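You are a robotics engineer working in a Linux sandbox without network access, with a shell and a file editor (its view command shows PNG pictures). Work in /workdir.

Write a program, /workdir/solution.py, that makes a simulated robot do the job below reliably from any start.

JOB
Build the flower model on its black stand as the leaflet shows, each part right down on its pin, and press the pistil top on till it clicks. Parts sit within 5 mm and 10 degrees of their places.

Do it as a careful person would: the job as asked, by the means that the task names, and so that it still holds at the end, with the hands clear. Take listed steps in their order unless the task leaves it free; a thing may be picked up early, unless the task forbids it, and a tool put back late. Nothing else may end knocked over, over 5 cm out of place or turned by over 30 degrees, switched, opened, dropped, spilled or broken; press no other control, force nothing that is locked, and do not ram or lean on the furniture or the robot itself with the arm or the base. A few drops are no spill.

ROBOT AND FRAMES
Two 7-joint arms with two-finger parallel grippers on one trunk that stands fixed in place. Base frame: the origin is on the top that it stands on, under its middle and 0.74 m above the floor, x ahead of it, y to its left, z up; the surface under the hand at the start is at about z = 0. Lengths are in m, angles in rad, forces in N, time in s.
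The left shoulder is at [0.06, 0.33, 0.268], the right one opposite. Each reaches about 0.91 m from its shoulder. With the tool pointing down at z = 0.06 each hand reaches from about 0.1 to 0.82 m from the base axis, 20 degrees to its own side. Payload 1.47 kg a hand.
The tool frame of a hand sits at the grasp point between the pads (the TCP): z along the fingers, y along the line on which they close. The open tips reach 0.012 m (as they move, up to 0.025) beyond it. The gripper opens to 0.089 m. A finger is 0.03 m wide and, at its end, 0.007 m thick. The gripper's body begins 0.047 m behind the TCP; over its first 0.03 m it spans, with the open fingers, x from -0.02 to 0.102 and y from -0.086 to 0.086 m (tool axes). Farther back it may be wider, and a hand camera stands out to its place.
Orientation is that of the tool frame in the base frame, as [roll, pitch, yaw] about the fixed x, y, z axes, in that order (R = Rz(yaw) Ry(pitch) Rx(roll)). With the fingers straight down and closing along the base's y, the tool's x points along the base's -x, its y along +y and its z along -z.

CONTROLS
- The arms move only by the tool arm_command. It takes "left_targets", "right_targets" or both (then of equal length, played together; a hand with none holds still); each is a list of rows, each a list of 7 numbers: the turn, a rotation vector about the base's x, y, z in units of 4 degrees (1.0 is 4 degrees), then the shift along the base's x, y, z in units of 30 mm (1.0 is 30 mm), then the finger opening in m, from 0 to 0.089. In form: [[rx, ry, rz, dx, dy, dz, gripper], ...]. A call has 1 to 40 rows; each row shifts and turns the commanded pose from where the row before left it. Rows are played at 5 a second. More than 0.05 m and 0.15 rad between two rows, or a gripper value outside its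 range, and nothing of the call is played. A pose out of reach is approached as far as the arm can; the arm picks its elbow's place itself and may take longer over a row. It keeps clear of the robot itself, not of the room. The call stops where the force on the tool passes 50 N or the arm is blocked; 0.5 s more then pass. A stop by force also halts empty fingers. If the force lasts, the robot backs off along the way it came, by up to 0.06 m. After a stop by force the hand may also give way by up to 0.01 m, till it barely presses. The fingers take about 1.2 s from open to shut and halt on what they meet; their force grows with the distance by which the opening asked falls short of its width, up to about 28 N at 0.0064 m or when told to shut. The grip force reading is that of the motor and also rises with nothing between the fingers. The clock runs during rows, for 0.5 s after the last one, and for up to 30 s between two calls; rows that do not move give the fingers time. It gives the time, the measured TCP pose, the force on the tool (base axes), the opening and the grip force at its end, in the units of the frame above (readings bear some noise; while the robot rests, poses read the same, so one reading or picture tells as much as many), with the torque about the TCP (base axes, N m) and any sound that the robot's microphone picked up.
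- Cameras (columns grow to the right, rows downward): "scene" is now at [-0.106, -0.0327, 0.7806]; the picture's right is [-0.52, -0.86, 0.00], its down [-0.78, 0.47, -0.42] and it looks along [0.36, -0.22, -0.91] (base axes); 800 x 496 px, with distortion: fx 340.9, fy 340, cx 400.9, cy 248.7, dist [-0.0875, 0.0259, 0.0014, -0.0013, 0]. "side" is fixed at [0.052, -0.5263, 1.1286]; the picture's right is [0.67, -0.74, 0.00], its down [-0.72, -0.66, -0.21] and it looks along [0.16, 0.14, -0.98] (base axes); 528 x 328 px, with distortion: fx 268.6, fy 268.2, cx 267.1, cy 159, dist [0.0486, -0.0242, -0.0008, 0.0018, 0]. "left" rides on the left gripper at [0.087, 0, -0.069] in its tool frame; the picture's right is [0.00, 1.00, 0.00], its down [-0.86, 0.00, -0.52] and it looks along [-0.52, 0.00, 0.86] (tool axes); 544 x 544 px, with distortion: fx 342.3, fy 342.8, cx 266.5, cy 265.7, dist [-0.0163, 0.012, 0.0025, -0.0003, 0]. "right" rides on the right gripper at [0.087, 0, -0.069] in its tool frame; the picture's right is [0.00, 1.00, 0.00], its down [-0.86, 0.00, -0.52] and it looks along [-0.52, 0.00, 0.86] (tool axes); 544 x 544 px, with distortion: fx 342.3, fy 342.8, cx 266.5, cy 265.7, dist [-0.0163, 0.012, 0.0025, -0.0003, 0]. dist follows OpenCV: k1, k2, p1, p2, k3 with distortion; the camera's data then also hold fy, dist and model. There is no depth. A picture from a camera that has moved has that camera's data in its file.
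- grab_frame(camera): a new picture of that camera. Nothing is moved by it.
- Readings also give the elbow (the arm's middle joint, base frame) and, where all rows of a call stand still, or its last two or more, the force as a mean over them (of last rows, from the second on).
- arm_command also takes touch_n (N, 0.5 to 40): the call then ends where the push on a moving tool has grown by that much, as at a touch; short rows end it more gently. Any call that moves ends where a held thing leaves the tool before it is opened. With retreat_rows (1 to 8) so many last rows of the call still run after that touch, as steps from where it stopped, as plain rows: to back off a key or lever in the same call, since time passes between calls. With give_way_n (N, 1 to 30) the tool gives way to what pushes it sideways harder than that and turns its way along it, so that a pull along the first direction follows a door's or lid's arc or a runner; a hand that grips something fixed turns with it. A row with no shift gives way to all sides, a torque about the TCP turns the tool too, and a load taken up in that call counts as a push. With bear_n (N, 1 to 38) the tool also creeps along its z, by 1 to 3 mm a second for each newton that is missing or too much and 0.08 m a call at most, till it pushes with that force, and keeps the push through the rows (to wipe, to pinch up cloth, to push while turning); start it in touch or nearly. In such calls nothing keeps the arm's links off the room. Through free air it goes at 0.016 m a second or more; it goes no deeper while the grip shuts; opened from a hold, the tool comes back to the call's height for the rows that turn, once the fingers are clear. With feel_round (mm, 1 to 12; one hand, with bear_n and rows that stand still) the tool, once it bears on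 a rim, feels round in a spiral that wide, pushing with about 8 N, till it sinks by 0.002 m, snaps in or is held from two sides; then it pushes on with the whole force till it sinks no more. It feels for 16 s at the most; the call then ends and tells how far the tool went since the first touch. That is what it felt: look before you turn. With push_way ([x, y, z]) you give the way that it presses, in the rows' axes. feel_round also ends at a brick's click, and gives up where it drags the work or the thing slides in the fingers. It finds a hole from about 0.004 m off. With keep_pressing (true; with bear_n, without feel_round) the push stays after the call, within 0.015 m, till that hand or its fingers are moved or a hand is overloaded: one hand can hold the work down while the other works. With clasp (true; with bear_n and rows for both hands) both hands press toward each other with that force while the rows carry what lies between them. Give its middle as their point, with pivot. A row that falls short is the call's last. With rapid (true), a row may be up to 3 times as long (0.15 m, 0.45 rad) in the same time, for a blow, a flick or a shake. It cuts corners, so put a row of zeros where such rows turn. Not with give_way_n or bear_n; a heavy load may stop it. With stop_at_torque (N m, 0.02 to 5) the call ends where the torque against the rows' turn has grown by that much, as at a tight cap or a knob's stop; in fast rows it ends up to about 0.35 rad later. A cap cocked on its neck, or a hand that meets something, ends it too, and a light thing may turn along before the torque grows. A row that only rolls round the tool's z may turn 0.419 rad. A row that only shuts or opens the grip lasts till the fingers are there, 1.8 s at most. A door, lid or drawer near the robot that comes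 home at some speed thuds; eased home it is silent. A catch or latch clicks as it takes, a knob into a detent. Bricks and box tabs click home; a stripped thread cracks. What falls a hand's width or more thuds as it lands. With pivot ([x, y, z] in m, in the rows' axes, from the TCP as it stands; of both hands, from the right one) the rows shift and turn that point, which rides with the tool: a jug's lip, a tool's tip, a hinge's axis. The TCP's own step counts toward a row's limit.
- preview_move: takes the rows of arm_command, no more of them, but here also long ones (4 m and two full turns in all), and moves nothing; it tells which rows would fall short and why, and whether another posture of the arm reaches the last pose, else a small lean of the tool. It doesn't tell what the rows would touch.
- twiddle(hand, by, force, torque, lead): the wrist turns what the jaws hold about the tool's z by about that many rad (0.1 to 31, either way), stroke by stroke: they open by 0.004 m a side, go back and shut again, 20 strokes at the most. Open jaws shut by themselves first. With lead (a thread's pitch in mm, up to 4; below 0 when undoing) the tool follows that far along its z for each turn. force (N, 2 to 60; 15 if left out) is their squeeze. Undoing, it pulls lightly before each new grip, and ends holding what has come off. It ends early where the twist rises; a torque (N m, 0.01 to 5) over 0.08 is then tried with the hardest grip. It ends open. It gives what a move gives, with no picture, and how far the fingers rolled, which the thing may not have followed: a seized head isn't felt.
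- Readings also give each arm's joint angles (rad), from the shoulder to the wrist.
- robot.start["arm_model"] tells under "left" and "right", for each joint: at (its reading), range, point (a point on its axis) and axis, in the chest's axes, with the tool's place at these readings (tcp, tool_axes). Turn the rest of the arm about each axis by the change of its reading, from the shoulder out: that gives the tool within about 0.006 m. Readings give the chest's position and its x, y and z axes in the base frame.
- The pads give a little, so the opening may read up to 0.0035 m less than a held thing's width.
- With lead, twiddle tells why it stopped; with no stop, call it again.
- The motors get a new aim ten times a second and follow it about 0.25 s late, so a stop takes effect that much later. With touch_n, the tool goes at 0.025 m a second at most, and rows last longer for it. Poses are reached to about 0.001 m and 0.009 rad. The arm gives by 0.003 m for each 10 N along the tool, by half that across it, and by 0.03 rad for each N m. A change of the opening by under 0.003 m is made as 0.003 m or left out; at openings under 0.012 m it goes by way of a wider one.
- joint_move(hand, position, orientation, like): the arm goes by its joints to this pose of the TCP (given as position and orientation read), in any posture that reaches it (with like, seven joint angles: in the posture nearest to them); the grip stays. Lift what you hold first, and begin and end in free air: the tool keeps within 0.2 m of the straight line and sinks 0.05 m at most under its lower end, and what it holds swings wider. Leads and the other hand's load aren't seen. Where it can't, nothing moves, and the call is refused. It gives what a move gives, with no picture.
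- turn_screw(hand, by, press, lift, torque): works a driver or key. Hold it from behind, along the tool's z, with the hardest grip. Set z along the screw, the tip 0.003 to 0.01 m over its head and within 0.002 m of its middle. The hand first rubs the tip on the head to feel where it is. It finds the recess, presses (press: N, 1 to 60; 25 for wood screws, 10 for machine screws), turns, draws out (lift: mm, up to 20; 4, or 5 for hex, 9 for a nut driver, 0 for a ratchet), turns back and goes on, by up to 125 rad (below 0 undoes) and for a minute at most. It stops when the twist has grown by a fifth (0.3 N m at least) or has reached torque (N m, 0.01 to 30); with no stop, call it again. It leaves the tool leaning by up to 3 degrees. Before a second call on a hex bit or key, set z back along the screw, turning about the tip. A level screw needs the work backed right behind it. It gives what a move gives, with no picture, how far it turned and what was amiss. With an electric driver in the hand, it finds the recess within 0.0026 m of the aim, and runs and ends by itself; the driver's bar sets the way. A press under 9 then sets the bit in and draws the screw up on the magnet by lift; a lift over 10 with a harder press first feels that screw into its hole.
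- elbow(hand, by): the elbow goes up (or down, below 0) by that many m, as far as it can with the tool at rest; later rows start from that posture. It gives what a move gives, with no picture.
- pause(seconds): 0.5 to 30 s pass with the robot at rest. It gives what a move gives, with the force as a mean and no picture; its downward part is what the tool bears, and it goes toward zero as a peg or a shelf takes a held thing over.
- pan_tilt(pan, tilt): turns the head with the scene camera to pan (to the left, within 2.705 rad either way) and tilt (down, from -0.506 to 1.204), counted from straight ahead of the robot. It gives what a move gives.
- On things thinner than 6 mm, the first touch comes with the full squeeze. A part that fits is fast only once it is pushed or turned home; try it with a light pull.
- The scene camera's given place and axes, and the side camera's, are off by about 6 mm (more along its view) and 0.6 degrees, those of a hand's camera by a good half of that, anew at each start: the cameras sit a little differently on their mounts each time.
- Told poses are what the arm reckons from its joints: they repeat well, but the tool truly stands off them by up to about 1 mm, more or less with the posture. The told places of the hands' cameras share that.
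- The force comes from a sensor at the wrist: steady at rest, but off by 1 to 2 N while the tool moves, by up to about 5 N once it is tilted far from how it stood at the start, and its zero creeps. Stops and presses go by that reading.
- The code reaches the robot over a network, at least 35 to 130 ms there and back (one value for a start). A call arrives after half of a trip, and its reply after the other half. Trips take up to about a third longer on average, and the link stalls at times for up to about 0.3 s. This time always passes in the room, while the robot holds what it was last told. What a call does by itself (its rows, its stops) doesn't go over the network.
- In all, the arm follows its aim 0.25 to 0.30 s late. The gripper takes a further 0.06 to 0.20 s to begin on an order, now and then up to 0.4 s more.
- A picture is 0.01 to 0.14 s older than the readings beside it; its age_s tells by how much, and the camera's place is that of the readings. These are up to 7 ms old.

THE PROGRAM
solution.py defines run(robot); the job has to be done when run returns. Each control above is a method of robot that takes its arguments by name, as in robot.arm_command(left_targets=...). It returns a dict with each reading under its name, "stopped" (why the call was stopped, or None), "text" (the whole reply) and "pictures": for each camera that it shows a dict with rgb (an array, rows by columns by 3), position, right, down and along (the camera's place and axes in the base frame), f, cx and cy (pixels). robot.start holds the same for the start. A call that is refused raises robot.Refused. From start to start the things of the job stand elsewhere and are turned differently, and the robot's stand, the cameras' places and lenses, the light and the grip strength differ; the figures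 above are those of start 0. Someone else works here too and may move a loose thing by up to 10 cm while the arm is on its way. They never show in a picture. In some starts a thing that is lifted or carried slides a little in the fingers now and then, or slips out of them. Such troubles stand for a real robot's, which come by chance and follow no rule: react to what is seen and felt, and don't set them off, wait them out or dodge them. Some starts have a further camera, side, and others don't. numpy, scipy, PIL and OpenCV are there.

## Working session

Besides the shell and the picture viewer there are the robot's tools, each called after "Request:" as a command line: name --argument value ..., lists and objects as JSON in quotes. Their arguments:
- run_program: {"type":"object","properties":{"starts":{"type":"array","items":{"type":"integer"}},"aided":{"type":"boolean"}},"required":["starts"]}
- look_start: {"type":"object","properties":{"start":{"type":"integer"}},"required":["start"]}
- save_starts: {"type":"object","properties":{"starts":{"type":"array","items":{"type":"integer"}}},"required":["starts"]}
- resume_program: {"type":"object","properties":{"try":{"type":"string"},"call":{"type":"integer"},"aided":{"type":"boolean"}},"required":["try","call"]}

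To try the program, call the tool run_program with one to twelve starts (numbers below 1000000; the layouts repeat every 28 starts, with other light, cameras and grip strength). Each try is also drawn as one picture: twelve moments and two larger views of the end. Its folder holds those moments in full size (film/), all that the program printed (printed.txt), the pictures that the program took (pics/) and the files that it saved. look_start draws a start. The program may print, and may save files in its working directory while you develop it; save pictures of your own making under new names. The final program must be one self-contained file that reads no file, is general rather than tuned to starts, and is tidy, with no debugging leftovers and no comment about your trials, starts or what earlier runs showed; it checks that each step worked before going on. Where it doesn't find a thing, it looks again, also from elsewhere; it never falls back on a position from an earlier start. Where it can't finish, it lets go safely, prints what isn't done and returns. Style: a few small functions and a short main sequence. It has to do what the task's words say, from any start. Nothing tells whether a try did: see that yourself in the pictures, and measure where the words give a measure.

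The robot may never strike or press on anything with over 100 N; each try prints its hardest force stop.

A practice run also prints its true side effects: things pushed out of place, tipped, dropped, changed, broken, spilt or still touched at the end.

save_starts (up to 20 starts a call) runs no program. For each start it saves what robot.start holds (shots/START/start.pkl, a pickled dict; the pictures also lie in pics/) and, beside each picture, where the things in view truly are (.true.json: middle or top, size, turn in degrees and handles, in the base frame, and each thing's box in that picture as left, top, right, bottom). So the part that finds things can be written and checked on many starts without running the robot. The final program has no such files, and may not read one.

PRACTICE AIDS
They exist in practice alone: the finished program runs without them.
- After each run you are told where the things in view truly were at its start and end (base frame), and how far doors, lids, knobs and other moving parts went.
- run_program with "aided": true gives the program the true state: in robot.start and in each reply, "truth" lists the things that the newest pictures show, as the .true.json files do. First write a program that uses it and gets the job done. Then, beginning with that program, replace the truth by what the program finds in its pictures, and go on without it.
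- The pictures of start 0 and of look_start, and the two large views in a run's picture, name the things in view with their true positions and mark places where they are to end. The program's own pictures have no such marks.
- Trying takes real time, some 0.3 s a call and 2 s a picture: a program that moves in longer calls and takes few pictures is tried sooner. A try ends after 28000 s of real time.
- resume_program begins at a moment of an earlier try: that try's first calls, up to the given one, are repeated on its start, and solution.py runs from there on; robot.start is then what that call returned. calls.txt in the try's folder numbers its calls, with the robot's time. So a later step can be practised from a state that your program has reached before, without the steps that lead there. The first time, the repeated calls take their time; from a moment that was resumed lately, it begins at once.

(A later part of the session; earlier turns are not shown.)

```bash
cd /workdir && cat src/f_grasp.py
```

```text
# ---------------------------------------------------------------- grasps

def rim_pinches(x, half_width, z, slope):
    """Pads on the two faces of a blade, from either rim."""
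    return [((x, side * half_width, z), turn("y", -slope * DEG) @ turn("x", -side * np.pi / 2), 1.5) for side in (1, -1)]


ACROSS, ALONG = pose(), turn("z", np.pi / 2)
CORNER_PINCHES = [((-4, 0, 10.5), turn("x", roll * DEG), 2) for roll in (-90, -60, -46, 46, 60, 90)]
PINCHES = {  # a point between the pads (mm), the closing line's turn from the part's y, a cost
    "leaf": [((45, 0, 36), ACROSS, 0), ((-1, 0, 18), ACROSS, 0.2), ((0, 0, 6), ALONG, 0.8),
             *rim_pinches(48, 22, 36, 4), *CORNER_PINCHES],
    "sepal": [((-1, 0, 18), ACROSS, 0), ((26, 0, 31), ACROSS, 0.3), ((28, 0, 17.5), ALONG, 0.8), ((0, 0, 6), ALONG, 0.8),
              *rim_pinches(30, 12, 29, 0), *CORNER_PINCHES],
    "petal": [((57, 0, 42), turn("z", yaw * DEG), abs(yaw) / 80) for yaw in (0, -18, 18, -32, 32)]
    + [((-1, 0, 20), ACROSS, 0.4), *rim_pinches(56, 39, 43.5, 22)],
    "cup": [((0, 0, 14), ACROSS, 0)],
    "core": [((0, 0, 21), ACROSS, 0), ((0, 0, 12), ACROSS, 0), ((0, 0, 12), turn("x", np.pi / 2), 1)],
    "pistil": [((0, 0, 66), ACROSS, 0), ((0, 0, 1), ACROSS, 1), ((0, 0, 42), ACROSS, 1)],
    "stamen": [((0, 0, 57), ACROSS, 0), ((0, 0, 9), ACROSS, 1), ((0, 0, 32), ACROSS, 1)]}
OFFSETS = grid(np.arange(-12, 13, 3), [0], [4, 6.5, 9, 12]) * MM
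GAPS, GAP_COSTS = np.array([1, 2, 3, 5]) * MM, np.array([np.inf, 2.5, 1.0, 0.3, 0])
LOOSE, SNUG = 0.011, 0.0055
BACK, LIFT = 0.045, 0.048


def hand_boxes(opening):
    """Boxes (low corner, high corner) that cover the hand's half at y > 0."""
    y, z = opening / 2 / MM, tip_reach(opening) / MM
    return MM * np.array([
        (-15, y, z - 41, 15, y + 7, z), (-9, y + 7, z - 45, 9, y + 14.5, z - 6),
        (-17, y + 1, z - 60, 17, y + 31, z - 37), (-11, 0, -90, 11, 60 + 0.63 * y, z - 57),
        (-26, 0, -100, 34, 57, -43), (-44, 0, -260, 44, 55, -100), (-60, 0, -128, 0, 21, -82),
        (70, 0, -105, 119, 20, -56), (30, 0, -140, 95, 20, -82)]).reshape(-1, 2, 3)


@cache
def hand_skin(width, opening):
    """Points on all that the hand sweeps as it comes in at one opening and closes to a width."""
    both, points = np.array([hand_boxes(width), hand_boxes(opening)]), []
    for low, high, step in zip(both[:, :, 0].min(0), both[:, :, 1].max(0), (3, 4, 7, 7, 9, 12, 9, 9, 12)):
        low = low - (0, 0, BACK)
        inside = grid(*[np.linspace(a, b, 2 + int((b - a) / MM / step)) for a, b in zip(low, high)])
        points.append(inside[((inside == low) | (inside == high)).any(1) & (inside[:, 2] > low[2])])
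    points = np.vstack(points)
    return np.vstack([points, points * (1, -1, 1)]).astype(np.float32)


def gap_cost(boxes, points):
    """The cost of how near some points, in the tool's frame, come to the hand's boxes."""
    points = np.array([points[:, 0], np.abs(points[:, 1]), points[:, 2]], np.float32)
    boxes = boxes.astype(np.float32)[..., None]
    outside = np.maximum(np.maximum(boxes[:, 0] - points, points - boxes[:, 1]), 0)
    return GAP_COSTS[np.searchsorted(GAPS, np.sqrt(np.square(outside).sum(1).min()))]


class Grasp:
    """The tool's pose in a part's frame and the width that it holds."""

    def __init__(self, T, width, cost=0.0, plays=((SNUG, 0.0),)):
        self.T, self.width, self.cost, self.plays = T, width, cost, plays


def close_on(kind, tips):
    """The grasp that fingertips at a pose in a part's frame close to, or None if it is unsound."""
    points = SHAPES[kind].points
    x, y, z = apply(inv(tips), points).T
    inside = np.minimum(np.minimum(0.015 - np.abs(x), 0.036 + z), -z)
    between = inside > -0.0012
    low, high = y[between].min(initial=1), y[between].max(initial=-1)
    width = high - low
    if not 0.002 < width < WIDE - SNUG:
        return None
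    sides = [between & (np.abs(y - end) < 0.0005) for end in (low, high)]
    margin = min(inside[side].max() for side in sides)
    skew = norm(np.c_[x, z][sides[0], None] - np.c_[x, z][sides[1]]).min() / width
    if kind in BLADED and width < 0.009:
        margin, skew = inside.max() - 0.004, 0
    T = tips @ shift(0, (low + high) / 2, -tip_reach(width))
    points, sweep = apply(inv(T), points), [(0, 0, -BACK), (0, 0, 0)]
    if margin < 0.0028 or skew > 0.25 or np.isinf(gap_cost(hand_boxes(width)[1:], points)):
        return None
    plays = [(play, gap_cost(hand_boxes(min(width + play, WIDE)) + sweep, points)) for play in (LOOSE, SNUG)]
    return Grasp(T, width, 1.5 * max(0, 1 - margin / 0.011) ** 2, plays)


@cache
def grasp_options(kind):
    """Fingertip poses around a part's pinches, their costs, and a function that closes on one of them."""
    tips, costs = [], []
    for (point, line, cost), lean, flip in product(PINCHES[kind], range(-96, 97, 12), (0, np.pi)):
        base = pose(p=np.array(point) * MM) @ line @ turn("y", np.pi + lean * DEG) @ turn("z", flip)
        unseen = 0.25 * base[0, 0] * (kind in BLADED)
        tips += [base @ pose(p=offset) for offset in OFFSETS]
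        costs += list(cost + unseen + 15 * np.abs(OFFSETS[:, 0]) + 25 * (0.012 - OFFSETS[:, 2]))
    return np.array(tips), np.array(costs), cache(lambda i: close_on(kind, tips[i]))


# ---------------------------------------------------------------- planning

RESTS = {  # roll and pitch in which a part lies steady on the table, and a cost
    "leaf": [(0, 18, 0), (46, 15, 2), (-46, 15, 2)], "sepal": [(0, 16, 0), (76, 0, 2), (-76, 0, 2)],
    "petal": [(0, 32, 0)], "pistil": [(0, 0, 0), (0, 96, 2)], "core": [(0, 0, 0), (0, 90, 2)],
    "cup": [(0, 0, 0)], "stamen": [(0, 92, 0), (0, 0, 0)]}
Plan = namedtuple("Plan", "arm grasp play source end")


def cheapest(entries, *stages):
    """Best-first search: each stage turns an item into further items at further costs."""
    order = count()
    heap = [(cost, next(order), 0, item) for cost, item in entries]
    heapify(heap)
    while heap:
        cost, _, stage, item = heappop(heap)
        if stage == len(stages):
            return item
        for more, further in stages[stage](*item):
            if more < np.inf:
                heappush(heap, (cost + more, next(order), stage + 1, further))
    return None


def alike(kind, T):
    """The poses that a part's symmetry makes the same; for a lying one, those with y level."""
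    if kind in BLADED:
        return [T]
    if abs(T[2, 2]) > 0.9:
        poses = [T @ turn("z", yaw * DEG) for yaw in range(0, 360, 15)]
    else:
        poses = [T @ turn("z", np.arctan2(T[2, 1], T[2, 0]) + yaw) for yaw in (0, np.pi)]
    if kind == "core":
        poses += [each @ shift(z=2 * SHAPES[kind].centre[2]) @ turn("y", np.pi) for each in poses]
    return poses


class Planner:
    """Finds how one part can be taken and put down among all else, which it knows as a height map."""

    def __init__(self, cell, part, ghosts=()):
        self.cell, self.part, self.room = cell, part, cell.room(part)
        self.corner, self.size = np.float32([-0.3, -1.2]), (1100, 2200)
        points = np.vstack([thing.points for thing in [*cell.others(part), *ghosts]])
        heights = np.zeros(self.size, np.float32)
        np.maximum.at(heights.ravel(), self.cells(points), points[:, 2].astype(np.float32))
        brushes = [cv2.getStructuringElement(cv2.MORPH_ELLIPSE, (round(2 * gap / MM) + 1,) * 2) for gap in GAPS]
        self.heights = [cv2.dilate(heights, brush).ravel() + gap for brush, gap in zip(brushes, GAPS.astype(np.float32))]
        self.bare = heights.ravel()

    def cells(self, points):
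        i, j = np.clip((points[:, :2] - self.corner) * 1000 + 0.5, 0, np.array(self.size) - 1).astype(int).T
        return i * self.size[1] + j

    def hand_cost(self, T, grasp, play, grazing=np.inf):
        """The cost of the tightest spot as the hand takes the part at T or lets it go there."""
        skin = hand_skin(round(grasp.width, 3), round(min(grasp.width + play, WIDE), 3))
        points = apply((T @ grasp.T).astype(np.float32), skin)
        cells = self.cells(points)
        cost = GAP_COSTS[sum((heights[cells] < points[:, 2]).all() for heights in self.heights)]
        return min(cost, grazing) if (self.bare[cells] < points[:, 2] + 0.0015).all() else cost

    def access(self, arm, T, grasp, laden):
        """The cost of reaching T from free air, the posture to start from, and the step between the two."""
        tool = T @ grasp.T
        load = apply(inv(grasp.T), self.part.shape.samples[:40]) if laden else None
        away = unit(min(((tool - thing.T)[:3, 3] * (1, 1, 0) for thing in self.cell.fixtures), key=norm))
        ends = [tool @ shift(z=-BACK), shift(z=LIFT) @ tool][::-1 if laden else 1]
        for extra, step in enumerate([(0, 0, 0.065), 0.06 * away + (0, 0, 0.05), 0.09 * away + (0, 0, 0.015)]):
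            out = pose(p=step)
            posture, cost = arm.postures([out @ ends[0], tool, out @ ends[1]], self.room, load)
            if posture is not None:
                return 0.6 * cost + 0.3 * extra, posture, out
        return np.inf, None, None

    def on_seats(self):
        """The poses on the free seats, with their costs."""
        kind = self.part.kind
        return [(T, 0) for seat in self.cell.free_seats(kind) for T in alike(kind, self.cell.stand.T @ seat)[:24]]

    def on_table(self, rests):
        """Poses on free spots of the table, from which the part can be taken anew, with their costs."""
        shape, spots = self.part.shape, grid(np.arange(0.04, 0.57, 0.02), self.cell.stand.T[1, 3] + np.arange(-0.4, 0.45, 0.02))
        taken = np.vstack([self.room.data, self.part.points] + [thing.points for thing in self.cell.flower()])
        free = cKDTree(taken[:, :2]).query(spots)[0] - shape.radius
        near = norm(spots[:, None] - [thing.T[:2, 3] for thing in self.cell.fixtures]).min(1)
        costs = (norm(spots - self.cell.stand.T[:2, 3]) + 20 * np.maximum(0.06 - free, 0)
                 + 25 * np.maximum(0.25 - near, 0) + np.where(free > 0.015, 0, np.inf))
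        poses = []
        for _ in range(6):
            spot, cost = spots[costs.argmin()], costs.min()
            costs[norm(spots - spot) < 0.15] = np.inf
            for (roll, pitch, more), yaw, drop in product(rests, range(0, 360, 45), (0, 0.004)):
                R = turn("z", yaw * DEG) @ turn("y", pitch * DEG) @ turn("x", roll * DEG)
                centre, lowest = apply(R, [shape.centre])[0], apply(R, shape.vertices)[:, 2].min()
                poses.append((shift(*(spot - centre[:2]), drop - lowest) @ R, cost + more + 400 * drop))
        return poses

    def transfer(self, T, targets, suits=lambda T: True):
        """The best plan to get the part from T to one of the targets, or None."""
        sources, ends = alike(self.part.kind, T), [T for T, _ in targets]
        tips, costs, closed = grasp_options(self.part.kind)
        taking, setting = lean_costs(sources, tips), lean_costs(ends, tips) + [cost for _, cost in targets]
        least, reach = setting.min(1), {}
        totals = taking + (costs + least)[:, None]

        def reach_cost(arm, i, T, laden):
            key = arm, i // len(OFFSETS), id(T), laden
            if key not in reach:
                reach[key] = self.access(arm, T, closed(i), laden)[0] - 0.6
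            return reach[key]

        @cache
        def free_ends(i):
            found = ((setting[i, m] + self.hand_cost(ends[m], closed(i), SNUG) - least[i], m)
                     for m in setting[i].argsort() if setting[i, m] < np.inf)
            return sorted(islice((each for each in found if each[0] < np.inf), 36))

        def takes(i, k):
            if closed(i) is None:
                return []
            cost, play = min((cost + self.hand_cost(sources[k], closed(i), play), play) for play, cost in closed(i).plays)
            return [(closed(i).cost + cost - 0.3, (i, k, play))]

        def fits(i, k, play):
            return [(cost - 0.1, (i, k, play)) for cost, _ in free_ends(i)[:1]]

        def comes(i, k, play):
            return [(reach_cost(arm, i, sources[k], False), (arm, i, k, play)) for arm in self.cell.arms]

        def sets(arm, i, k, play):
            return [(cost - free_ends(i)[0][0], (arm, i, k, play, m)) for cost, m in free_ends(i)]

        def goes(arm, i, k, play, m):
            return [(reach_cost(arm, i, ends[m], True), (arm, closed(i), play, sources[k], m))]

        def holds(arm, grasp, play, source, m):
            sure = self.access(arm, source, grasp, False)[0] + self.access(arm, ends[m], grasp, True)[0] < np.inf
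            return [(-9, Plan(arm, grasp, play, source, ends[m]))] if sure and suitable(m) else []

        suitable = cache(lambda m: suits(ends[m]))
        return cheapest([(totals[i, k], (i, k)) for i, k in np.argwhere(totals < np.inf)], takes, fits, comes, sets, goes, holds)

    def direct(self):
        return self.transfer(self.part.T, self.on_seats())

    def detour(self):
        """A transfer to a pose on the table from which the part goes straight to a seat."""
        steady = self.on_table(RESTS[self.part.kind][:1])
        return self.transfer(self.part.T, steady, lambda T: self.transfer(T, self.on_seats()))

    def aside(self):
        """A transfer to any free spot."""
        return self.transfer(self.part.T, self.on_table(RESTS[self.part.kind]))

    def ending(self, arm, grasp, targets):
        """The best target for the part as it is held, with the posture and the step that lead there."""
        def goes(T):
            cost, posture, out = self.access(arm, T, grasp, True)
            return [(cost - 1, (T, posture, out))]

        leans = lean_costs([T for T, _ in targets], (grasp.T @ shift(z=tip_reach(grasp.width)))[None])[0]
        return cheapest([(cost + lean, (T,)) for (T, cost), lean in zip(targets, leans) if cost + lean < np.inf],
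                        lambda T: [(self.hand_cost(T, grasp, SNUG, 8), (T,))], goes)


def lean_costs(poses, tips):
    """The cost of the hand's lean, for each fingertip pose on a part at each of its poses."""
    up = np.einsum("kj,ijl->lik", np.array(poses)[:, 2], tips)
    lowest = up[3] - 0.015 * np.abs(up[0]) - 0.012 * np.abs(up[1])
    return np.where((up[2] < 0.2) & (lowest > 0), 3.4 * (1 + up[2]), np.inf)
```

```bash
cd /workdir && cat src/g_hands.py dev/xlog.py dev/fake.py dev/sum.py dev/build.sh dev/ed.py
```

```text
# ---------------------------------------------------------------- handling

PIN_HEIGHTS = {"leaf": 0.017, "sepal": 0.017, "cup": 0.037, "core": 0.034, "pistil": 0.023, "stamen": 0.013, "petal": 0.017}
HELD = np.array([0.002, 0.001, 0.002, 0.03, 0.1, 0.03])
ON_PIN = (0.0005, 0.0005, 0.005, 0.05, 0.05, 0.05)
TRIES = MM * np.array([(0, 0), (0, 0), (2, 0), (-2, 0), (0, 1.8), (0, -1.8), (4, 0), (-4, 0)])
TOUCH = 6


def held_as(view, part, grasp):
    """The grasp as a picture of the hand shows it. Unless the part has slid, its distance is taken as known."""
    if view.opening < 0.001:
        raise Trouble(f"the {part.kind} has slipped out")
    sight, shape, T = Sight([view]), part.shape, view.tool @ inv(grasp.T)
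    pads = view.tool @ shift(z=tip_reach(grasp.width) - 0.006)
    x, _, z = (inv(pads) @ view.T)[:3, 3]
    part.T = sight.fit(shape, T, (6, 4, 2, 1.5), HELD * (1, 1, 0.01, 1, 1, 1), pads @ turn("y", np.arctan2(x, z)))
    best, moved = sight.support(shape, part.T) + 0.05, untwist(inv(pads) @ part.T @ inv(T) @ pads)
    log("  held", round(best - 0.05, 2), fmt(inv(T) @ part.T), "open", round(view.opening / MM, 1), view.name)  #D
    if best < 0.45 or norm(moved[:3]) > 0.002:
        for x, z, angle in grid([-6, 0, 6], [-4, 0, 4, 10], [-32, -20, -10, 0, 10, 20, 32]):
            slid = pads @ shift(x * MM, 0, z * MM) @ turn("y", angle * DEG) @ inv(pads) @ T
            slid = sight.fit(shape, slid, (6, 4, 2, 1.5), HELD, pads)
            worth = sight.support(shape, slid) - 0.001 * (abs(x) + abs(z) + abs(angle))
            best, part.T = max((best, part.T), (worth, slid), key=lambda each: each[0])
        log("  SLID?", round(best, 2), fmt(inv(T) @ part.T))  #D
    return Grasp(inv(part.T) @ view.tool, grasp.width)


def stand_in(cell, view, part):
    """Where the stand is as one close picture has it; what is known of it is brought up to date."""
    sight, shape = Sight([view], [part, *cell.seated()]), cell.stand.shape
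    T = sight.fit(shape, cell.stand.T, (6, 4, 2, 1.5), (0.005, 0.005, 0.002, 0.003, 0.003, 0.05))
    log("  stand", round(sight.support(shape, T), 2), fmt(inv(cell.stand.T) @ T))  #D
    if sight.support(shape, T) < 0.25:
        raise Lost("the stand is no longer where it was")
    cell.place_stand(shift(*T[:2, 3]) @ turn("z", np.arctan2(T[1, 0], T[0, 0])))
    return T


def height_on_pin(cell, view, part, end):
    """How far a part stands above its place `end` on the stand; infinite if it isn't on its pin."""
    place = stand_in(cell, view, part) @ end
    sight = Sight([view], [cell.stand] + [other for other in cell.seated() if other is not part])
    fits = [sight.fit(part.shape, shift(z=z) @ place, (4, 2, 1.5), ON_PIN, shift(z=z) @ place) for z in np.arange(5) * 0.004]
    T = max(fits, key=lambda T: sight.support(part.shape, T))
    off = untwist(inv(place) @ T)
    log("  on pin", round(sight.support(part.shape, T), 2), fmt(inv(place) @ T), view.name)  #D
    return off[2] if sight.support(part.shape, T) > 0.25 and norm(off[:2]) < 0.003 and norm(off[3:]) < 9 * DEG else np.inf


def take(cell, part, plan, views):
    """Picks a part up and lifts it into free air. Gives the grasp as it has come out."""
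    arm, grasp, room = plan.arm, plan.grasp, cell.room()
    _, posture, out = Planner(cell, part).access(arm, plan.source, grasp, False)
    cell.park(arm.other)
    arm.travel(posture, room)
    arm.grip(min(grasp.width + plan.play, WIDE))
    before = plan.source @ grasp.T @ shift(z=-BACK)
    try:
        if not arm.move(before, touch_n=TOUCH):
            raise Trouble(f"something is in the way to a {part.kind}")
        view, near = arm.picture(), cell.around(part, 0.06)
        part.T = Sight(views + [view], near).fit(part.shape, plan.source, (3, 2, 1.5), NEARLY)
        sight = Sight([view], near)
        log("  before", round(sight.support(part.shape, sight.fit(part.shape, part.T, (3, 2), NEARLY)), 2), round(colour_share(part, sight), 2), fmt(inv(plan.source) @ part.T), view.name)  #D
        if sight.support(part.shape, sight.fit(part.shape, part.T, (3, 2), NEARLY)) < 0.25 and colour_share(part, sight) < 0.5:
            raise Trouble(f"a {part.kind} has been moved")
        tool = part.T @ grasp.T
        if not (arm.move(tool @ shift(z=-0.6 * BACK), touch_n=TOUCH) and arm.move(tool, stride=0.003, touch_n=TOUCH)):
            raise Trouble(f"the fingers met something at a {part.kind}")
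        arm.grip(0)
        log("  grip", round(grasp.width / MM, 1), state(arm))  #D
        if not max(grasp.width - 0.005, 0.001) < arm.opening < grasp.width + 0.003:
            raise Trouble(f"the fingers missed a {part.kind}")
        if not arm.move(shift(z=LIFT) @ tool, stride=0.004, touch_n=2 * TOUCH):
            arm.move(tool, touch_n=TOUCH)
            raise Trouble(f"a {part.kind} doesn't come free")
    except Trouble:
        arm.grip(min(grasp.width + plan.play, WIDE))
        arm.move(before, touch_n=2 * TOUCH)
        arm.move(out @ before)
        raise
    arm.move(out @ shift(z=LIFT) @ tool)
    return held_as(arm.picture(), part, grasp)


def carry(cell, arm, part, grasp, targets):
    """Brings a held part over the best of the targets. Gives that target and the step back out."""
    planner = Planner(cell, part)
    found = planner.ending(arm, grasp, targets)
    if found is None:
        raise Trouble(f"the {part.kind} can't get there as it is held")
    end, posture, out = found
    arm.travel(posture, planner.room, apply(inv(grasp.T), part.shape.samples[:40]))
    return end, out


def let_go(arm, grasp):
    """Opens the fingers a little and draws them back."""
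    arm.grip(min(grasp.width + SNUG, WIDE))
    arm.move(arm.aim @ shift(z=-BACK), stride=0.004, touch_n=2 * TOUCH)


def set_down(cell, arm, part, grasp, wished=()):
    """Lays a held part on a free spot of the table."""
    roll, pitch, _ = Rotation.from_matrix(part.T[:3, :3]).as_euler("xyz", degrees=True)
    spots = Planner(cell, part).on_table(RESTS[part.kind] + [(roll, pitch, 6)])
    end, out = carry(cell, arm, part, grasp, [(T, -9) for T in wished] + spots)
    grasp = held_as(arm.picture(), part, grasp)
    if arm.move(shift(z=0.008) @ end @ grasp.T, touch_n=TOUCH):
        arm.move(shift(z=-0.001) @ end @ grasp.T, stride=0.0007, touch_n=3)
    part.T, part.moves = arm.tool @ inv(grasp.T), part.moves + 1
    log("  down", fmt(inv(end) @ part.T), state(arm))  #D
    let_go(arm, grasp)
    arm.move(out @ arm.aim)


def insert(cell, arm, part, grasp, wished):
    """Slides a held part down its pin and lets it go. If it fails, the part is still held in free air."""
    end, out = carry(cell, arm, part, grasp, [(wished, -1)] + Planner(cell, part).on_seats())
    seat = min(cell.free_seats(part.kind), key=lambda seat: norm((cell.stand.T @ seat - end)[:3, 3]))
    gate, end, pin = arm.aim, inv(cell.stand.T) @ end, PIN_HEIGHTS[part.kind]
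    try:
        grasp = held_as(arm.picture(), part, grasp)
        for ahead, aside in TRIES:
            if not arm.move(shift(z=pin + 0.009) @ cell.stand.T @ end @ grasp.T, touch_n=2 * TOUCH):
                raise Trouble(f"something is in the way of the {part.kind}")
            view = arm.picture()
            grasp = held_as(view, part, grasp)
            place = stand_in(cell, view, part) @ end
            way = unit((place - view.T)[:3, 3] * (1, 1, 0))
            tool = pose(p=ahead * way + aside * np.cross((0, 0, 1), way)) @ place @ grasp.T
            arm.move(shift(z=pin + 0.003) @ tool, stride=0.003)
            if arm.move(shift(z=pin - 0.006) @ tool, stride=0.0007, touch_n=3.5):
                arm.move(shift(z=0.003) @ tool, stride=0.0015, touch_n=8)
                arm.move(shift(z=-0.002) @ tool, stride=0.0007, touch_n=5)
            log("  slid", round((arm.tool - tool)[2, 3] / MM, 1), "off", (arm.tool - tool)[:2, 3] / MM, state(arm))  #D
            if (arm.tool - tool)[2, 3] < 0.003:
                part.T = arm.tool @ inv(grasp.T)
                if height_on_pin(cell, arm.picture(), part, end) < 0.003:
                    break
        else:
            raise Trouble(f"the {part.kind} doesn't go onto its pin")
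    except Trouble:
        arm.move(shift(z=max(0, gate[2, 3] - out[2, 3] - arm.aim[2, 3])) @ arm.aim, touch_n=2 * TOUCH)
        arm.move(gate)
        raise
    let_go(arm, grasp)
    part.T, part.seat = cell.stand.T @ end, seat
    view = arm.picture()
    arm.move(out @ arm.aim)
    if height_on_pin(cell, view, part, end) > 0.003:
        part.seat = None


def click_home(cell, pistil):
    """Presses on the pistil's top with shut fingers till it clicks."""
    top = pistil.T @ shift(z=pistil.shape.vertices[:, 2].max())
    ways = [(arm, top @ pointing_down(heading) @ shift(z=-tip_reach(0))) for arm in cell.arms for heading in np.arange(8) * np.pi / 4]
    room = cell.room()
    (posture, _), arm, tool = min(((arm.postures([shift(z=0.06) @ T, T], room), arm, T) for arm, T in ways), key=lambda way: way[0][1])
    cell.park(arm.other)
    arm.travel(posture, room)
    arm.grip(0)
    arm.move(shift(z=0.012) @ tool, touch_n=TOUCH)
    for force in (5, 10, 15, 20, 25):  #D
        arm.move(shift(z=-0.012) @ tool, stride=0.0006, touch_n=5)  #D
        log("  press", round((arm.tool - tool)[2, 3] / MM, 1), state(arm), arm.readings["text"][-700:] if force == 5 else "")  #D
    arm.move(shift(z=0.06) @ tool)


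# ---------------------------------------------------------------- the job

def relocate(cell, part, how):
    """Takes a part where `how`, one of the planner's methods, leads it. Tells whether there was a way."""
    plan = how(Planner(cell, part))
    if plan is None:
        return False
    log(part.kind, how.__name__, part.centre.round(2).tolist(), describe(plan))  #D
    views = cell.inspect(plan.arm, part)
    plan = how(Planner(cell, part))
    if plan is None:
        return False
    log("  plan", describe(plan))  #D
    arm, grasp = plan.arm, take(cell, part, plan, views)
    try:
        if how is Planner.direct:
            insert(cell, arm, part, grasp, plan.end)
        else:
            set_down(cell, arm, part, grasp, [plan.end])
    finally:
        if arm.asked == 0 and arm.opening > 0.001:
            set_down(cell, arm, part, held_as(arm.picture(), part, grasp))
    return True


def make_room(cell, kind):
    """Moves aside the loose parts that the next parts on the stand would cover or shut in."""
    ghosts = cell.flower([kind])
    outline = cKDTree(np.vstack([ghost.points[:, :2] for ghost in ghosts]))
    for part in cell.loose():
        gap = outline.query(part.points[:, :2])[0].min()
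        if gap < 0.005 or gap < 0.07 and not Planner(cell, part, ghosts).aside():
            relocate(cell, part, Planner.aside)


def advance(cell, kind):
    """Makes one move toward seating a part of a kind."""
    parts = sorted(cell.loose([kind]), key=lambda part: norm(part.centre - cell.stand.centre))
    if not parts:
        raise Lost(f"a {kind} is missing")
    neighbours = [other for part in parts + cell.flower([kind]) for other in cell.around(part, 0.07) if other in cell.loose()]
    moves = [(part, how) for how in (Planner.direct, Planner.detour) for part in parts]
    moves += [(part, Planner.aside) for part in parts + neighbours if part.moves < 2]
    if not any(relocate(cell, part, how) for part, how in moves):
        raise Lost(f"no way to take a {kind}")


def build(cell):
    """Does the leaflet's steps in their order, as far as they are still to be done."""
    for kind in SEATS:
        if cell.free_seats(kind):
            make_room(cell, kind)
            while cell.free_seats(kind):
                advance(cell, kind)
            if kind == "pistil":
                click_home(cell, cell.seated()[-1] if False else next(p for p in cell.seated() if p.kind == kind))


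def run(robot):
    cell, lost = Cell(robot), True
    for _ in range(12):
        try:
            if lost:
                cell.survey()
            build(cell)
            break
        except Trouble as trouble:
            log("TROUBLE", trouble)  #D
            lost = isinstance(trouble, Lost)
    for arm in cell.arms:
        cell.park(arm)
    for kind in SEATS:
        if cell.free_seats(kind):
            print(f"Not done: {len(cell.free_seats(kind))} of the {kind} parts.")


import pickle, time, traceback
np.set_printoptions(suppress=True, precision=1, linewidth=200)
STATE = {'calls': 0, 'cell': None}
def log(*a):
    c = STATE['cell']; t = c.arms[0].readings.get('clock', 0) if c else 0
    with open('log.txt', 'a') as f: print(f"{STATE['calls']} {t:.0f}", *a, file=f)
def fmt(T): e = untwist(T); return f'{e[:3] / MM}{e[3:] / DEG}'.replace('  ', ' ').replace('[ ', '[')
def tiltof(T): return np.degrees(np.arccos(np.clip(T[2, 2], -1, 1)))
def state(arm): return f"open {arm.opening / MM:.1f} F{arm.read('ft_force')} {'stop' if arm.readings.get('stopped') else ''}"
def describe(plan):
    g = plan.grasp; tip = g.T @ shift(z=tip_reach(g.width))
    return f"{plan.arm.hand[0]} w{g.width/MM:.0f}+{plan.play/MM:.0f} tip{np.round(tip[:3,3]/MM).astype(int).tolist()} lean {180-tiltof(plan.source@g.T):.0f}/{180-tiltof(plan.end@g.T):.0f} to {plan.end[:2,3].round(2).tolist()}"
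_call, _picture, _init, _run = Arm.call, Arm.picture, Cell.__init__, run
def snapshot(c):
    return dict(things=[(t.kind, t.T.copy(), None if t.seat is None else next(i for i, s in enumerate(SEATS[t.kind]) if s is t.seat)) for t in c.things],
                arms={a.hand: (a.camera.mount, a.camera.wood, a.rest, a.bulk, a.wall) for a in c.arms}, surveys=c.surveys)
def restore(c, d):
    c.things = [Thing(k, T) for k, T, _ in d['things']]; c.stand = c.things[0] if c.things else None; c.surveys = d['surveys']
    for t, (k, _, i) in zip(c.things, d['things']): t.seat = None if i is None else SEATS[k][i]
    for a in c.arms: a.camera.mount, a.camera.wood, a.rest, a.bulk, a.wall = d['arms'][a.hand]
def call(self, control, **k):
    STATE['calls'] += 1
    try: r = _call(self, control, **k)
    except self.robot.Refused: log('  REFUSED', control, np.round(self.posture, 2).tolist(), '->', np.round(k.get('like', []), 2).tolist(), self.tool[:3, 3].round(3).tolist(), np.round(k.get('position', []), 3).tolist()); raise
    if r.get('sound') or 'microphone' in r['text'] or 'sound' in r['text'].lower(): log('  SOUND', r.get('sound'), [l for l in r['text'].split('\n') if 'sound' in l.lower() or 'microphone' in l])
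    if r.get('stopped') and 'as was asked' not in str(r['stopped']): log('  STOP', control, r['stopped'])
    return r
def picture(self):
    v = _picture(self); v.name = f"v{STATE['calls']}"
    pic = dict(dist=v.dist, f=v.focal[0], fy=v.focal[1], cx=v.middle[0], cy=v.middle[1])
    pic.update(zip(('right', 'down', 'along'), (v.tool @ MOUNT)[:3, :3].T))
    d = {k: x for k, x in self.readings.items() if k not in ('pictures', 'arm_model', 'text')}
    d.update(pic=pic, hand=self.hand, call=STATE['calls'], **snapshot(STATE['cell']))
    with open('views.pkl', 'ab') as f: pickle.dump(d, f)
    return v
def init(self, robot):
    _init(self, robot); STATE['cell'] = self
    pickle.dump({k: v for k, v in robot.start.items() if k != 'pictures'}, open('start.pkl', 'wb'))
def run(robot):
    t = time.time()
    try: _run(robot)
    except Exception: log(traceback.format_exc()); raise
    log('END real', round(time.time() - t), 'cpu', round(time.process_time()))
Arm.call, Arm.picture, Cell.__init__ = call, picture, init
from lib import *
class Fake:
    class Refused(Exception): pass
    def __init__(s,n): s.start=pickle.load(open(f'/workdir/shots/{n}/start.pkl','rb'))
def cell(s,parts=True):
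    c=Cell(Fake(s))
    for h,(m,w) in pickle.load(open(f'/workdir/my/cal{s}.pkl','rb')).items():
        a=c.arms[h=='right']; a.camera.mount,a.camera.wood=m,w
    c.things=[Thing(*x) for f in ('furn','parts')[:1+parts] for x in pickle.load(open(f'/workdir/my/{f}{s}.pkl','rb'))]
    c.stand=c.things[0]
    room=c.room()
    for a in c.arms: a.wall=c.things[3].points[:,0].max()+0.055
    for arm in c.arms[::-1]+c.arms:
        place=np.array([0.12,0.7*np.sign(arm.chain.shoulder[1]),0.38])
        q,_=min((arm.postures([pose(p=place)@pointing_down(h)],room) for h in np.arange(8)*np.pi/4),key=lambda f:f[1])
        if q is not None: arm.readings[arm.hand+'_joint angles']=q; arm.bulk=arm.balls()
    return c
exec(open('/workdir/dev/xlog.py').read().split("_call, _picture")[0]); exec("def snapshot"+open('/workdir/dev/xlog.py').read().split("def snapshot")[1].split("def call(")[0])
def log(*a): print(*a)
class Run:
    """a logged try: r=Run('015_start4'); r.view(111); r.cell(111)"""
    def __init__(s,name):
        s.dir=f'/workdir/runs/{name}'; s.n=int(name.split('start')[1]); s.recs={}
        with open(s.dir+'/views.pkl','rb') as f:
            while True:
                try: d=pickle.load(f); s.recs[d['call']]=d
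                except EOFError: break
        s.files=dict(zip(sorted(s.recs),[f for f in sorted(glob.glob(s.dir+'/pics/*.png')) if not os.path.basename(f).startswith('000')]))
    def view(s,k):
        d=s.recs[k]; cam=Camera(); h=d['hand']; cam.mount,cam.wood=s.recs[max(s.recs)]['arms'][h][:2]
        v=View(cam,dict(d['pic'],rgb=cv2.imread(s.files[k])[:,:,::-1].copy()),d[h+'_position'],d[h+'_opening']); v.name=f'v{k}'; v.d=d; v.side=h; return v
    def cell(s,k):
        k=min(j for j in s.recs if j>=k); d=s.recs[k]
        f=Fake.__new__(Fake); f.start=pickle.load(open(s.dir+'/start.pkl','rb')) if os.path.exists(s.dir+'/start.pkl') else Fake(s.n).start
        c=Cell(f); restore(c,d); c.arms[0].readings.update({a:b for a,b in d.items() if a.startswith(('left','right'))})
        for a in c.arms: a.aim=a.tool
        return c
    def draw(s,k,kinds=None,things=None):
        v=s.view(k); c=s.cell(k); im=v.rgb[:,:,::-1].copy()
        for t in things or [t for t in c.things if kinds is None or t.kind in kinds]:
            for a in v.outline(t.shape,t.T,v.hand)[1][::2]: cv2.circle(im,tuple((a*16).round().astype(int)),10,(255,255,0),-1,cv2.LINE_AA,4)
        im=im[::-1,::-1].copy(); cv2.putText(im,v.name,(3,14),0,0.5,(255,0,0),1); return im
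import lib
lib.log,lib.fmt,lib.tiltof,lib.describe,lib.state=log,fmt,tiltof,describe,state
"""summary of logs: sum.py 017 [-v]"""
import sys,glob,re
for d in sorted(glob.glob(f'/workdir/runs/{sys.argv[1]}_start*'),key=lambda d:int(d.split('start')[1])):
    try: L=open(d+'/log.txt').read().split('\n')
    except FileNotFoundError: continue
    n=lambda k:sum(k in l for l in L)
    print('==',d.split('/')[-1],'picks',n(' grip '),'slides',n(' slid '),'downs',n(' down '),'slid?',n('SLID?'),'refused',n('REFUSED'),'surveys',n(' survey '),L[-2][-40:])
    last=''
    for l in L:
        if re.match(r'\d+ \d+ [a-z]+ (direct|detour|aside)',l): last=' '.join(l.split()[2:4])
        if 'TROUBLE' in l or 'STOP' in l or 'SOUND' in l or 'Error' in l: print('  ',last,'|',l[:150])
#!/bin/bash
# build.sh          -> final solution (debug lines stripped);  build.sh dev/xlog.py [more] -> with logging
cd /workdir
if [ $# -eq 0 ]; then cat src/[a-z]_*.py | grep -v '#D$' > solution.py; else cat src/[a-z]_*.py "$@" > solution.py; fi
python -m py_compile solution.py
def sub(p,a,b,n=1):
    p='/workdir/'+p; s=open(p).read(); assert a in s,(p,a); open(p,'w').write(s.replace(a,b) if n==0 else s.replace(a,b,n))
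def between(p,a,b,new):
    p='/workdir/'+p; s=open(p).read(); i=s.index(a); j=s.index(b,i) if b else len(s); open(p,'w').write(s[:i]+new+s[j:])
```

```bash
cd /workdir && cut -c1-190 runs/017_start3/log.txt | grep -v "  held\|  stand\|  inspect\|  before" | head -150
```

```text
39 46 survey [325.3 -435.9  0.6][0.1 -0.1 -98.9] pet72 pet72 pet69 pet64 pet55 sta71 sta70 sta64 sta57 sta57 sep81 sep80 cup77 lea76 sep74 sep71 lea66 pis62 sep56 cor75
39 46 leaf direct [0.28, -0.83, 0.03] r w45+11 tip[45, 0, 24] lean 1/0 to [0.4, -0.39]
44 83   plan r w45+11 tip[45, 0, 24] lean 1/0 to [0.4, -0.39]
51 95   grip 45.3 open 46.0 F[0.  0.5 0.9] 
62 115   slid -0.4 off [ 0.5 -0. ] open 46.0 F[2.5 1.3 1.5] 
63 115   on pin 0.56 [-0. -0.1 0.7][-0.2 0.6 -0. ] v63
67 120   on pin 0.64 [0.1 -0.4 0.5][-0.6 0.5 -0.4] v66
67 120 leaf detour [0.49, 0.03, 0.01] l w12+11 tip[-14, 0, 17] lean 54/30 to [0.56, -0.16]
74 135   plan l w12+6 tip[-14, 0, 17] lean 54/30 to [0.56, -0.16]
82 152   grip 12.3 open 12.5 F[0.7 0.5 0.1] 
85 156   SLID? 0.42 [-0.2 0.3 0.3][0.6 -0.  0.3]
87 160   SLID? 0.41 [-0.6 0. -0.1][-0.5 2.3 -0.4]
89 169   down [-0. 0. -0.][0.1 -0.1 0. ] open 12.5 F[-0.1  0.6  2.2] 
92 174 leaf direct [0.56, -0.12, 0.01] l w45+11 tip[45, 0, 24] lean 18/0 to [0.26, -0.37]
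97 182   plan l w45+11 tip[45, 0, 24] lean 18/0 to [0.26, -0.37]
104 194   grip 45.3 open 46.4 F[0.  0.1 0.3] 
107 199   SLID? 0.21 [2.7 -2.3 8.1][-0.6 18.  1.2]
108 199   SLID? 0.35 [36.9 -5.3 -23.3][-5.6 -36.2  0.4]
112 210   down [0.5 0.1 -1.5][-0.1 -0.2 0.2] open 44.5 F[0.4 0.3 0. ] 
115 216 TROUBLE the leaf can't get there as it is held
115 216 leaf direct [0.5, 0.0, 0.01] l w45+11 tip[45, 0, 24] lean 18/0 to [0.26, -0.37]
120 228 leaf detour [0.5, 0.01, 0.01] r w12+11 tip[-5, 0, 12] lean 44/6 to [0.52, -0.14]
130 249   plan r w12+6 tip[-5, 0, 12] lean 44/6 to [0.52, -0.14]
141 269   grip 12.3 open 12.5 F[ 0.4 -0.4  0.6] 
149 284   down [0.1 -0.1 -0.4][-0.2 -0.3 -0.1] open 12.5 F[0.1 0.  0.2] stop
152 290 leaf direct [0.56, -0.14, 0.01] r w45+11 tip[56, 0, 26] lean 6/12 to [0.26, -0.37]
158 299   plan r w45+11 tip[56, 0, 26] lean 5/12 to [0.26, -0.37]
166 315   grip 45.3 open 46.4 F[0.2 0.  0.3] 
171 321   REFUSED joint_move [-0.18, 0.12, 1.24, 2.28, -0.82, -0.09, -2.63] -> [-0.53, -0.12, 0.9, 2.41, -1.81, -0.6, -2.77] [0.286, 0.219, 0.28] [0.378, -0.005, 0.216]
182 342   slid -0.1 off [-0.3  0.5] open 46.4 F[-1.5  1.9  1.4] stop
183 342   on pin 0.53 [0.1 0.4 1.1][0.3 0.8 0.1] v183
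187 347   on pin 0.65 [-0.1 0.3 1.5][0.2 1.5 -0.9] v186
187 347 sepal direct [0.38, -0.59, 0.01] r w8+11 tip[30, 0, 29] lean 14/90 to [0.35, -0.49]
193 368   plan r w8+11 tip[30, 0, 29] lean 12/90 to [0.35, -0.49]
200 381   grip 8.4 open 5.7 F[ 1.8 -2.4  5.5] 
203 385   SLID? 0.24 [-0.8 0.7 -0.1][-0.3 -0.2 0. ]
205 389   REFUSED joint_move [-0.52, 0.37, -0.96, 1.6, -1.83, -0.6, -0.79] -> [-0.79, 0.13, -1.18, 1.56, -1.02, 0.04, -0.06] [0.376, -0.903, 0.376] [-0.108, -0.978, 0.641]
206 389   REFUSED joint_move [-0.52, 0.37, -0.96, 1.6, -1.83, -0.6, -0.79] -> [-0.48, 0.21, -1.39, 1.99, -1.29, -0.4, -0.3] [0.376, -0.903, 0.376] [0.065, -0.962, 0.398]
207 389   REFUSED joint_move [-0.52, 0.37, -0.96, 1.6, -1.83, -0.6, -0.79] -> [-0.83, -0.22, -0.88, 2.05, -1.41, -0.22, -0.33] [0.376, -0.903, 0.376] [0.08, -0.915, 0.488]
208 389   REFUSED joint_move [-0.52, 0.37, -0.96, 1.6, -1.83, -0.6, -0.79] -> [-0.18, 0.49, -1.1, 1.6, -0.43, 0.11, 0.66] [0.376, -0.903, 0.376] [0.415, -0.975, 0.475]
209 389   SLID? 0.34 [7.7 6. 2.7][0.7  5.1 -10.7]
211 396   REFUSED joint_move [-0.11, 0.24, -1.17, 0.93, -0.84, -0.72, -0.58] -> [0.33, 0.13, -1.45, 0.28, 0.2, -0.85, -0.36] [0.475, -0.594, 0.94] [0.065, -0.207, 1.078]
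212 396   REFUSED joint_move [-0.11, 0.24, -1.17, 0.93, -0.84, -0.72, -0.58] -> [0.15, 0.15, -0.87, 1.28, -0.51, 0.43, 1.01] [0.475, -0.594, 0.94] [0.578, -0.737, 0.718]
213 396   REFUSED joint_move [-0.11, 0.24, -1.17, 0.93, -0.84, -0.72, -0.58] -> [0.47, 0.09, -0.16, 0.52, -0.15, 0.08, 0.67] [0.475, -0.594, 0.94] [0.347, -0.215, 1.119]
214 396   REFUSED joint_move [-0.11, 0.24, -1.17, 0.93, -0.84, -0.72, -0.58] -> [0.91, -0.22, -0.94, 1.07, 0.06, -0.48, 0.14] [0.475, -0.594, 0.94] [0.342, -0.49, 1.07]
214 396 TROUBLE the right arm doesn't take that way
214 396 sepal direct [0.11, -0.47, 0.01] r w25+11 tip[28, 0, 19] lean 5/12 to [0.38, -0.43]
220 414   plan r w25+11 tip[28, 0, 19] lean 4/12 to [0.38, -0.43]
227 428   grip 24.9 open 24.7 F[ 0.5 -0.2  0.3] 
238 450   slid 0.9 off [ 0.  -0.1] open 24.7 F[ 0.3 -0.1  0.7] stop
239 450   on pin 0.75 [-0.2 -0.3 1.1][0.1 0.7 0. ] v239
243 456   on pin 0.73 [-0.1 -0.2 0.6][0.1 0.8 0.2] v242
243 456 sepal direct [0.08, -0.6, 0.01] r w25+11 tip[28, 0, 19] lean 5/12 to [0.33, -0.38]
250 467   plan r w25+11 tip[28, 0, 19] lean 4/12 to [0.33, -0.38]
257 483   grip 24.9 open 24.7 F[ 0.3 -0.2  0.3] 
268 504   slid 2.8 off [-0.3 -0.6] open 24.7 F[-0.3 -0.8  0.7] stop
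269 504   on pin 0.73 [-0.2 0.  1.9][0.6 1.5 0.9] v269
273 510   on pin 0.74 [-0.6 -0.  1.8][-0.1 0.7 0.6] v272
273 510 sepal direct [0.58, -0.71, 0.01] r w25+11 tip[28, 0, 19] lean 9/24 to [0.28, -0.48]
280 524   plan r w25+11 tip[25, 0, 18] lean 8/24 to [0.28, -0.48]
289 542   grip 24.9 open 24.7 F[ 0.4 -0.5 -0.1] 
301 563   slid 0.7 off [-0.1 -0.1] open 24.7 F[ 0.  -0.6  0.7] stop
302 563   on pin 0.6 [0.5 0.2 0.8][-0.2 0.4 -0.1] v302
306 569   on pin 0.73 [0.2 0.2 1.1][0.5 1.1 0.8] v305
306 569 sepal direct [0.19, -0.9, 0.01] r w25+11 tip[28, 0, 19] lean 5/12 to [0.35, -0.49]
311 575   plan r w25+11 tip[28, 0, 19] lean 4/12 to [0.35, -0.49]
318 590   grip 24.9 open 24.7 F[ 0.  -0.3  0.4] 
329 613   slid 1.0 off [ 0.3 -0.6] open 24.7 F[ 0.6 -0.6  0.8] stop
330 613   on pin 0.67 [-0. -0.2 1. ][-0.1 0.6 -0.1] v330
334 619   on pin 0.71 [0. 0.2 1.1][0.8 0.5 -0.7] v333
334 619 sepal direct [0.38, -0.93, 0.36] r w72+11 tip[28, 11, 18] lean 57/36 to [0.27, -0.41]
341 630 TROUBLE a sepal is no longer where it was
341 630 TROUBLE a sepal is missing
375 681 survey [325.3 -435.7  0.5][0.2 -0.1 -98.9] pet77 pet74 pet72 pet72 pet68 sta76 sta74 sta71 sta70 sta65 cup82 pis70 sep62 cor63
375 681 sepal aside [0.06, -0.48, 0.01] r w72+11 tip[28, 4, 16] lean 8/4 to [0.09, -0.61]
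381 721   plan r w72+11 tip[28, 4, 16] lean 7/4 to [0.09, -0.61]
392 742   grip 72.0 open 71.8 F[ 0.7 -0.4  0.6] 
401 760   down [-0.  0.4 -0. ][0.1 -0. -0.1] open 71.8 F[ 0.4 -0.2 -0.3] 
404 765 sepal aside [0.12, -0.6, 0.01] r w72+11 tip[28, 3, 13] lean 4/4 to [0.59, -0.14]
409 784   plan r w8+11 tip[30, 0, 29] lean 12/14 to [0.57, -0.1]
417 801   grip 8.4 open 6.1 F[ 0.9 -2.6  6.2] 
420 805   SLID? 0.36 [-1.5 7.6 3.5][2.6 5.4 5. ]
425 816   SLID? 0.42 [0.5 1.8 -0.4][2. -1.3 -0.8]
427 824   down [-0.1 0.9 -0.4][0. -0.1 -0.2] open 5.3 F[ 0.2 -0.7 -0.2] 
430 830 petal aside [0.28, -0.26, 0.04] r w79+11 tip[54, 0, 34] lean 21/8 to [0.05, -0.6]
435 846   plan r w79+11 tip[54, 0, 34] lean 22/8 to [0.05, -0.6]
442 862   grip 78.6 open 77.1 F[ 0.6 -0.8  2.1] 
451 880   down [-0.4 0.7 1.8][-0.3 -0.2 0.2] open 76.8 F[ 0.2 -0.1  0.8] stop
454 887 petal aside [0.39, -0.26, 0.04] r w13+11 tip[-10, 0, 11] lean 22/8 to [0.49, 0.0]
461 908   plan r w13+11 tip[-10, 0, 11] lean 21/8 to [0.49, 0.0]
468 924   grip 12.5 open 12.5 F[ 1.6 -1.8 -0.2] 
472 929   REFUSED joint_move [0.39, -0.36, 0.08, 2.6, 2.88, -0.58, 0.67] -> [0.41, 0.02, 0.15, 2.15, 1.44, 0.28, -0.92] [0.329, -0.258, 0.159] [0.568, -0.016, 0.283]
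474 931   REFUSED joint_move [0.41, -0.53, 0.25, 2.41, 2.01, -0.13, 0.12] -> [0.43, -0.7, 0.4, 2.2, 1.28, 0.32, -0.58] [0.478, -0.128, 0.407] [0.333, 0.054, 0.612]
475 931   REFUSED joint_move [0.41, -0.53, 0.25, 2.41, 2.01, -0.13, 0.12] -> [0.6, -0.12, 0.49, 1.5, 1.51, 0.07, -1.31] [0.478, -0.128, 0.407] [0.365, 0.18, 0.751]
476 931   REFUSED joint_move [0.41, -0.53, 0.25, 2.41, 2.01, -0.13, 0.12] -> [0.22, -0.22, 0.9, 2.35, 1.21, 0.59, -0.71] [0.478, -0.128, 0.407] [0.23, 0.16, 0.241]
480 937   REFUSED joint_move [-0.43, 0.06, -0.11, 1.48, 1.77, -1.38, 1.32] -> [-0.99, 0.24, -0.42, 1.27, 1.68, -0.07, 2.12] [0.261, -0.741, 0.593] [0.124, -1.02, 0.667]
481 937   REFUSED joint_move [-0.43, 0.06, -0.11, 1.48, 1.77, -1.38, 1.32] -> [-0.78, -0.01, -0.78, 1.24, 1.32, -0.22, 1.88] [0.261, -0.741, 0.593] [-0.058, -0.882, 0.851]
482 937   REFUSED joint_move [-0.43, 0.06, -0.11, 1.48, 1.77, -1.38, 1.32] -> [-0.73, -0.33, 0.03, 1.63, 1.18, 0.33, 2.01] [0.261, -0.741, 0.593] [0.463, -0.65, 0.793]
483 937   REFUSED joint_move [-0.43, 0.06, -0.11, 1.48, 1.77, -1.38, 1.32] -> [-1.04, 0.18, -0.13, 0.88, 0.76, 0.2, 1.9] [0.261, -0.741, 0.593] [0.285, -0.867, 0.922]
483 937 TROUBLE the right arm doesn't take that way
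483 937 TROUBLE no way to take a sepal
521 990 survey [324.9 -436.   1.4][0.1 -0.1 -99. ] pet72 pet71 pet69 pet61 sta77 sta77 sta75 sta74 sta74 cup81 pis63 sep51 cor68
521 990 sepal aside [0.56, -0.13, 0.01] r w8+11 tip[30, 0, 29] lean 9/14 to [0.59, -0.78]
528 1030   plan r w8+11 tip[30, 0, 29] lean 11/14 to [0.59, -0.78]
535 1042   grip 8.4 open 5.7 F[0.4 0.3 2.5] 
538 1047   SLID? 0.37 [-0.8 7.7 2.5][2.5 3.7 5. ]
543 1056   SLID? 0.39 [-1.9 1.4 1.5][1.7 2.8 0. ]
545 1066   down [0.1 1.1 -0.4][0.1 -0.1 0.1] open 4.9 F[ 0.6 -1.2 -0.3] 
548 1071 sepal direct [0.56, -0.78, 0.01] r w72+11 tip[28, -7, 10] lean 52/24 to [0.27, -0.41]
557 1086   plan r w72+11 tip[28, -7, 10] lean 54/24 to [0.27, -0.41]
564 1099   grip 72.0 open 71.8 F[ 0.2 -0.6  0. ] 
578 1126   slid 0.4 off [-0.1  0.4] open 71.8 F[ 0.2 -1.   0.1] stop
579 1126   on pin 0.61 [0.2 -0.7 0.6][0.1 -0.2 -0.6] v579
583 1131   on pin 0.78 [0.2 -0.2 0.4][0.2 1. -0.6] v582
583 1131 cup direct [0.37, -0.68, 0.02] r w33+11 tip[-14, 0, 13] lean 24/24 to [0.33, -0.44]
588 1144 TROUBLE a cup is no longer where it was
588 1144 TROUBLE a cup is missing
622 1184 survey [325.2 -435.3  0.6][0.1 -0.1 -99. ] pet76 pet73 pet72 pet68 sta78 sta77 sta77 sta75 sta72 cup78 pis65 cor73
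622 1184 cup direct [0.37, -0.68, 0.02] r w33+11 tip[-14, 0, 13] lean 24/24 to [0.33, -0.44]
627 1220   plan r w33+11 tip[-10, 0, 12] lean 12/12 to [0.33, -0.44]
634 1242   grip 33.0 open 32.7 F[ 0.6 -0.4 -0.8] 
644 1258   slid 36.7 off [-0.2 -0.8] open 32.7 F[ 0.  -1.4 -0.5] stop
648 1263   slid 36.3 off [ 0.1 -0.7] open 32.7 F[ 0.4 -0.5 -0.8] stop
652 1267   slid 39.2 off [ 0.3 -0.2] open 32.7 F[ 0.1 -0.7 -0.3] stop
658 1278   slid 2.9 off [0.4 0.5] open 32.7 F[ 0.3 -0.6  0. ] stop
659 1278   on pin 0.74 [-0.2 -0.1 1.5][0.7 -0.2 -1.2] v659
663 1284   on pin 0.76 [-0.5 -0.2 1.4][0.1 -0.6 -0.2] v662
663 1284 core direct [0.1, -0.78, 0.01] r w20+11 tip[0, 0, 14] lean 0/0 to [0.33, -0.43]
668 1291   plan r w20+11 tip[0, 0, 14] lean 0/0 to [0.33, -0.43]
675 1307   grip 19.8 open 20.1 F[ 0.3 -0.5 -0.5] 
686 1328   slid 1.8 off [ 0.5 -0.2] open 20.1 F[ 0.1 -0.4 -0.3] stop
687 1328   on pin 0.63 [0.1 -0.2 0.5][-0.1 2.  0.4] v687
691 1334   on pin 0.48 [-0.1 -0.  0.3][-0.5 1.9 0. ] v690
691 1334 pistil direct [0.26, -0.75, 0.02] r w19+11 tip[-3, 0, 54] lean 1/96 to [0.32, -0.44]
696 1347   plan r w18+11 tip[8, 0, 52] lean 1/96 to [0.32, -0.44]
703 1366   grip 18.5 open 17.5 F[ 0.2 -0.8 -1.1] 
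722 1394   SLID? 0.57 [5. 0. 8.4][-0.4 -4.1 0.3]
724 1404   down [0.3 0. 0.1][-0.  0.1 -0.1] open 9.9 F[ 0.   0.  -0.6] stop
727 1409 TROUBLE the stand is no longer where it was
763 1455 survey [324.9 -436.1  1. ][0.1 -0.1 -99. ] pet73 pet69 pet68 pet68 sta72 sta70 sta69 sta68 sta68 pis71
763 1455 pistil direct [0.1, -0.74, 0.01] r w19+11 tip[5, 0, 54] lean 49/48 to [0.32, -0.44]
768 1477   plan r w19+11 tip[-3, 0, 53] lean 49/48 to [0.32, -0.44]
775 1490   grip 19.0 open 17.5 F[-0.4 -0.7 -1.3] 
786 1511   slid 2.5 off [0.8 0.3] open 17.5 F[ 0.1 -0.6  0. ] stop
787 1511   on pin 0.53 [-0.1 0.2 2.8][0.1 2.7 -0. ] v787
791 1517   on pin 0.66 [-0.1 0.3 2.4][0. -0.9 -0.5] v790
795 1528   press 3.4 open 0.0 F[-0.3 -0.5 -0.3] stop .0241, 0.2909, 0.5609]
right_position: [0.3247, -0.4368, 0.1948]
right_orientation: [-3.142, 0.002, -0.412]
right_ft_force: [-0.3, -0.5, -0.3]
```

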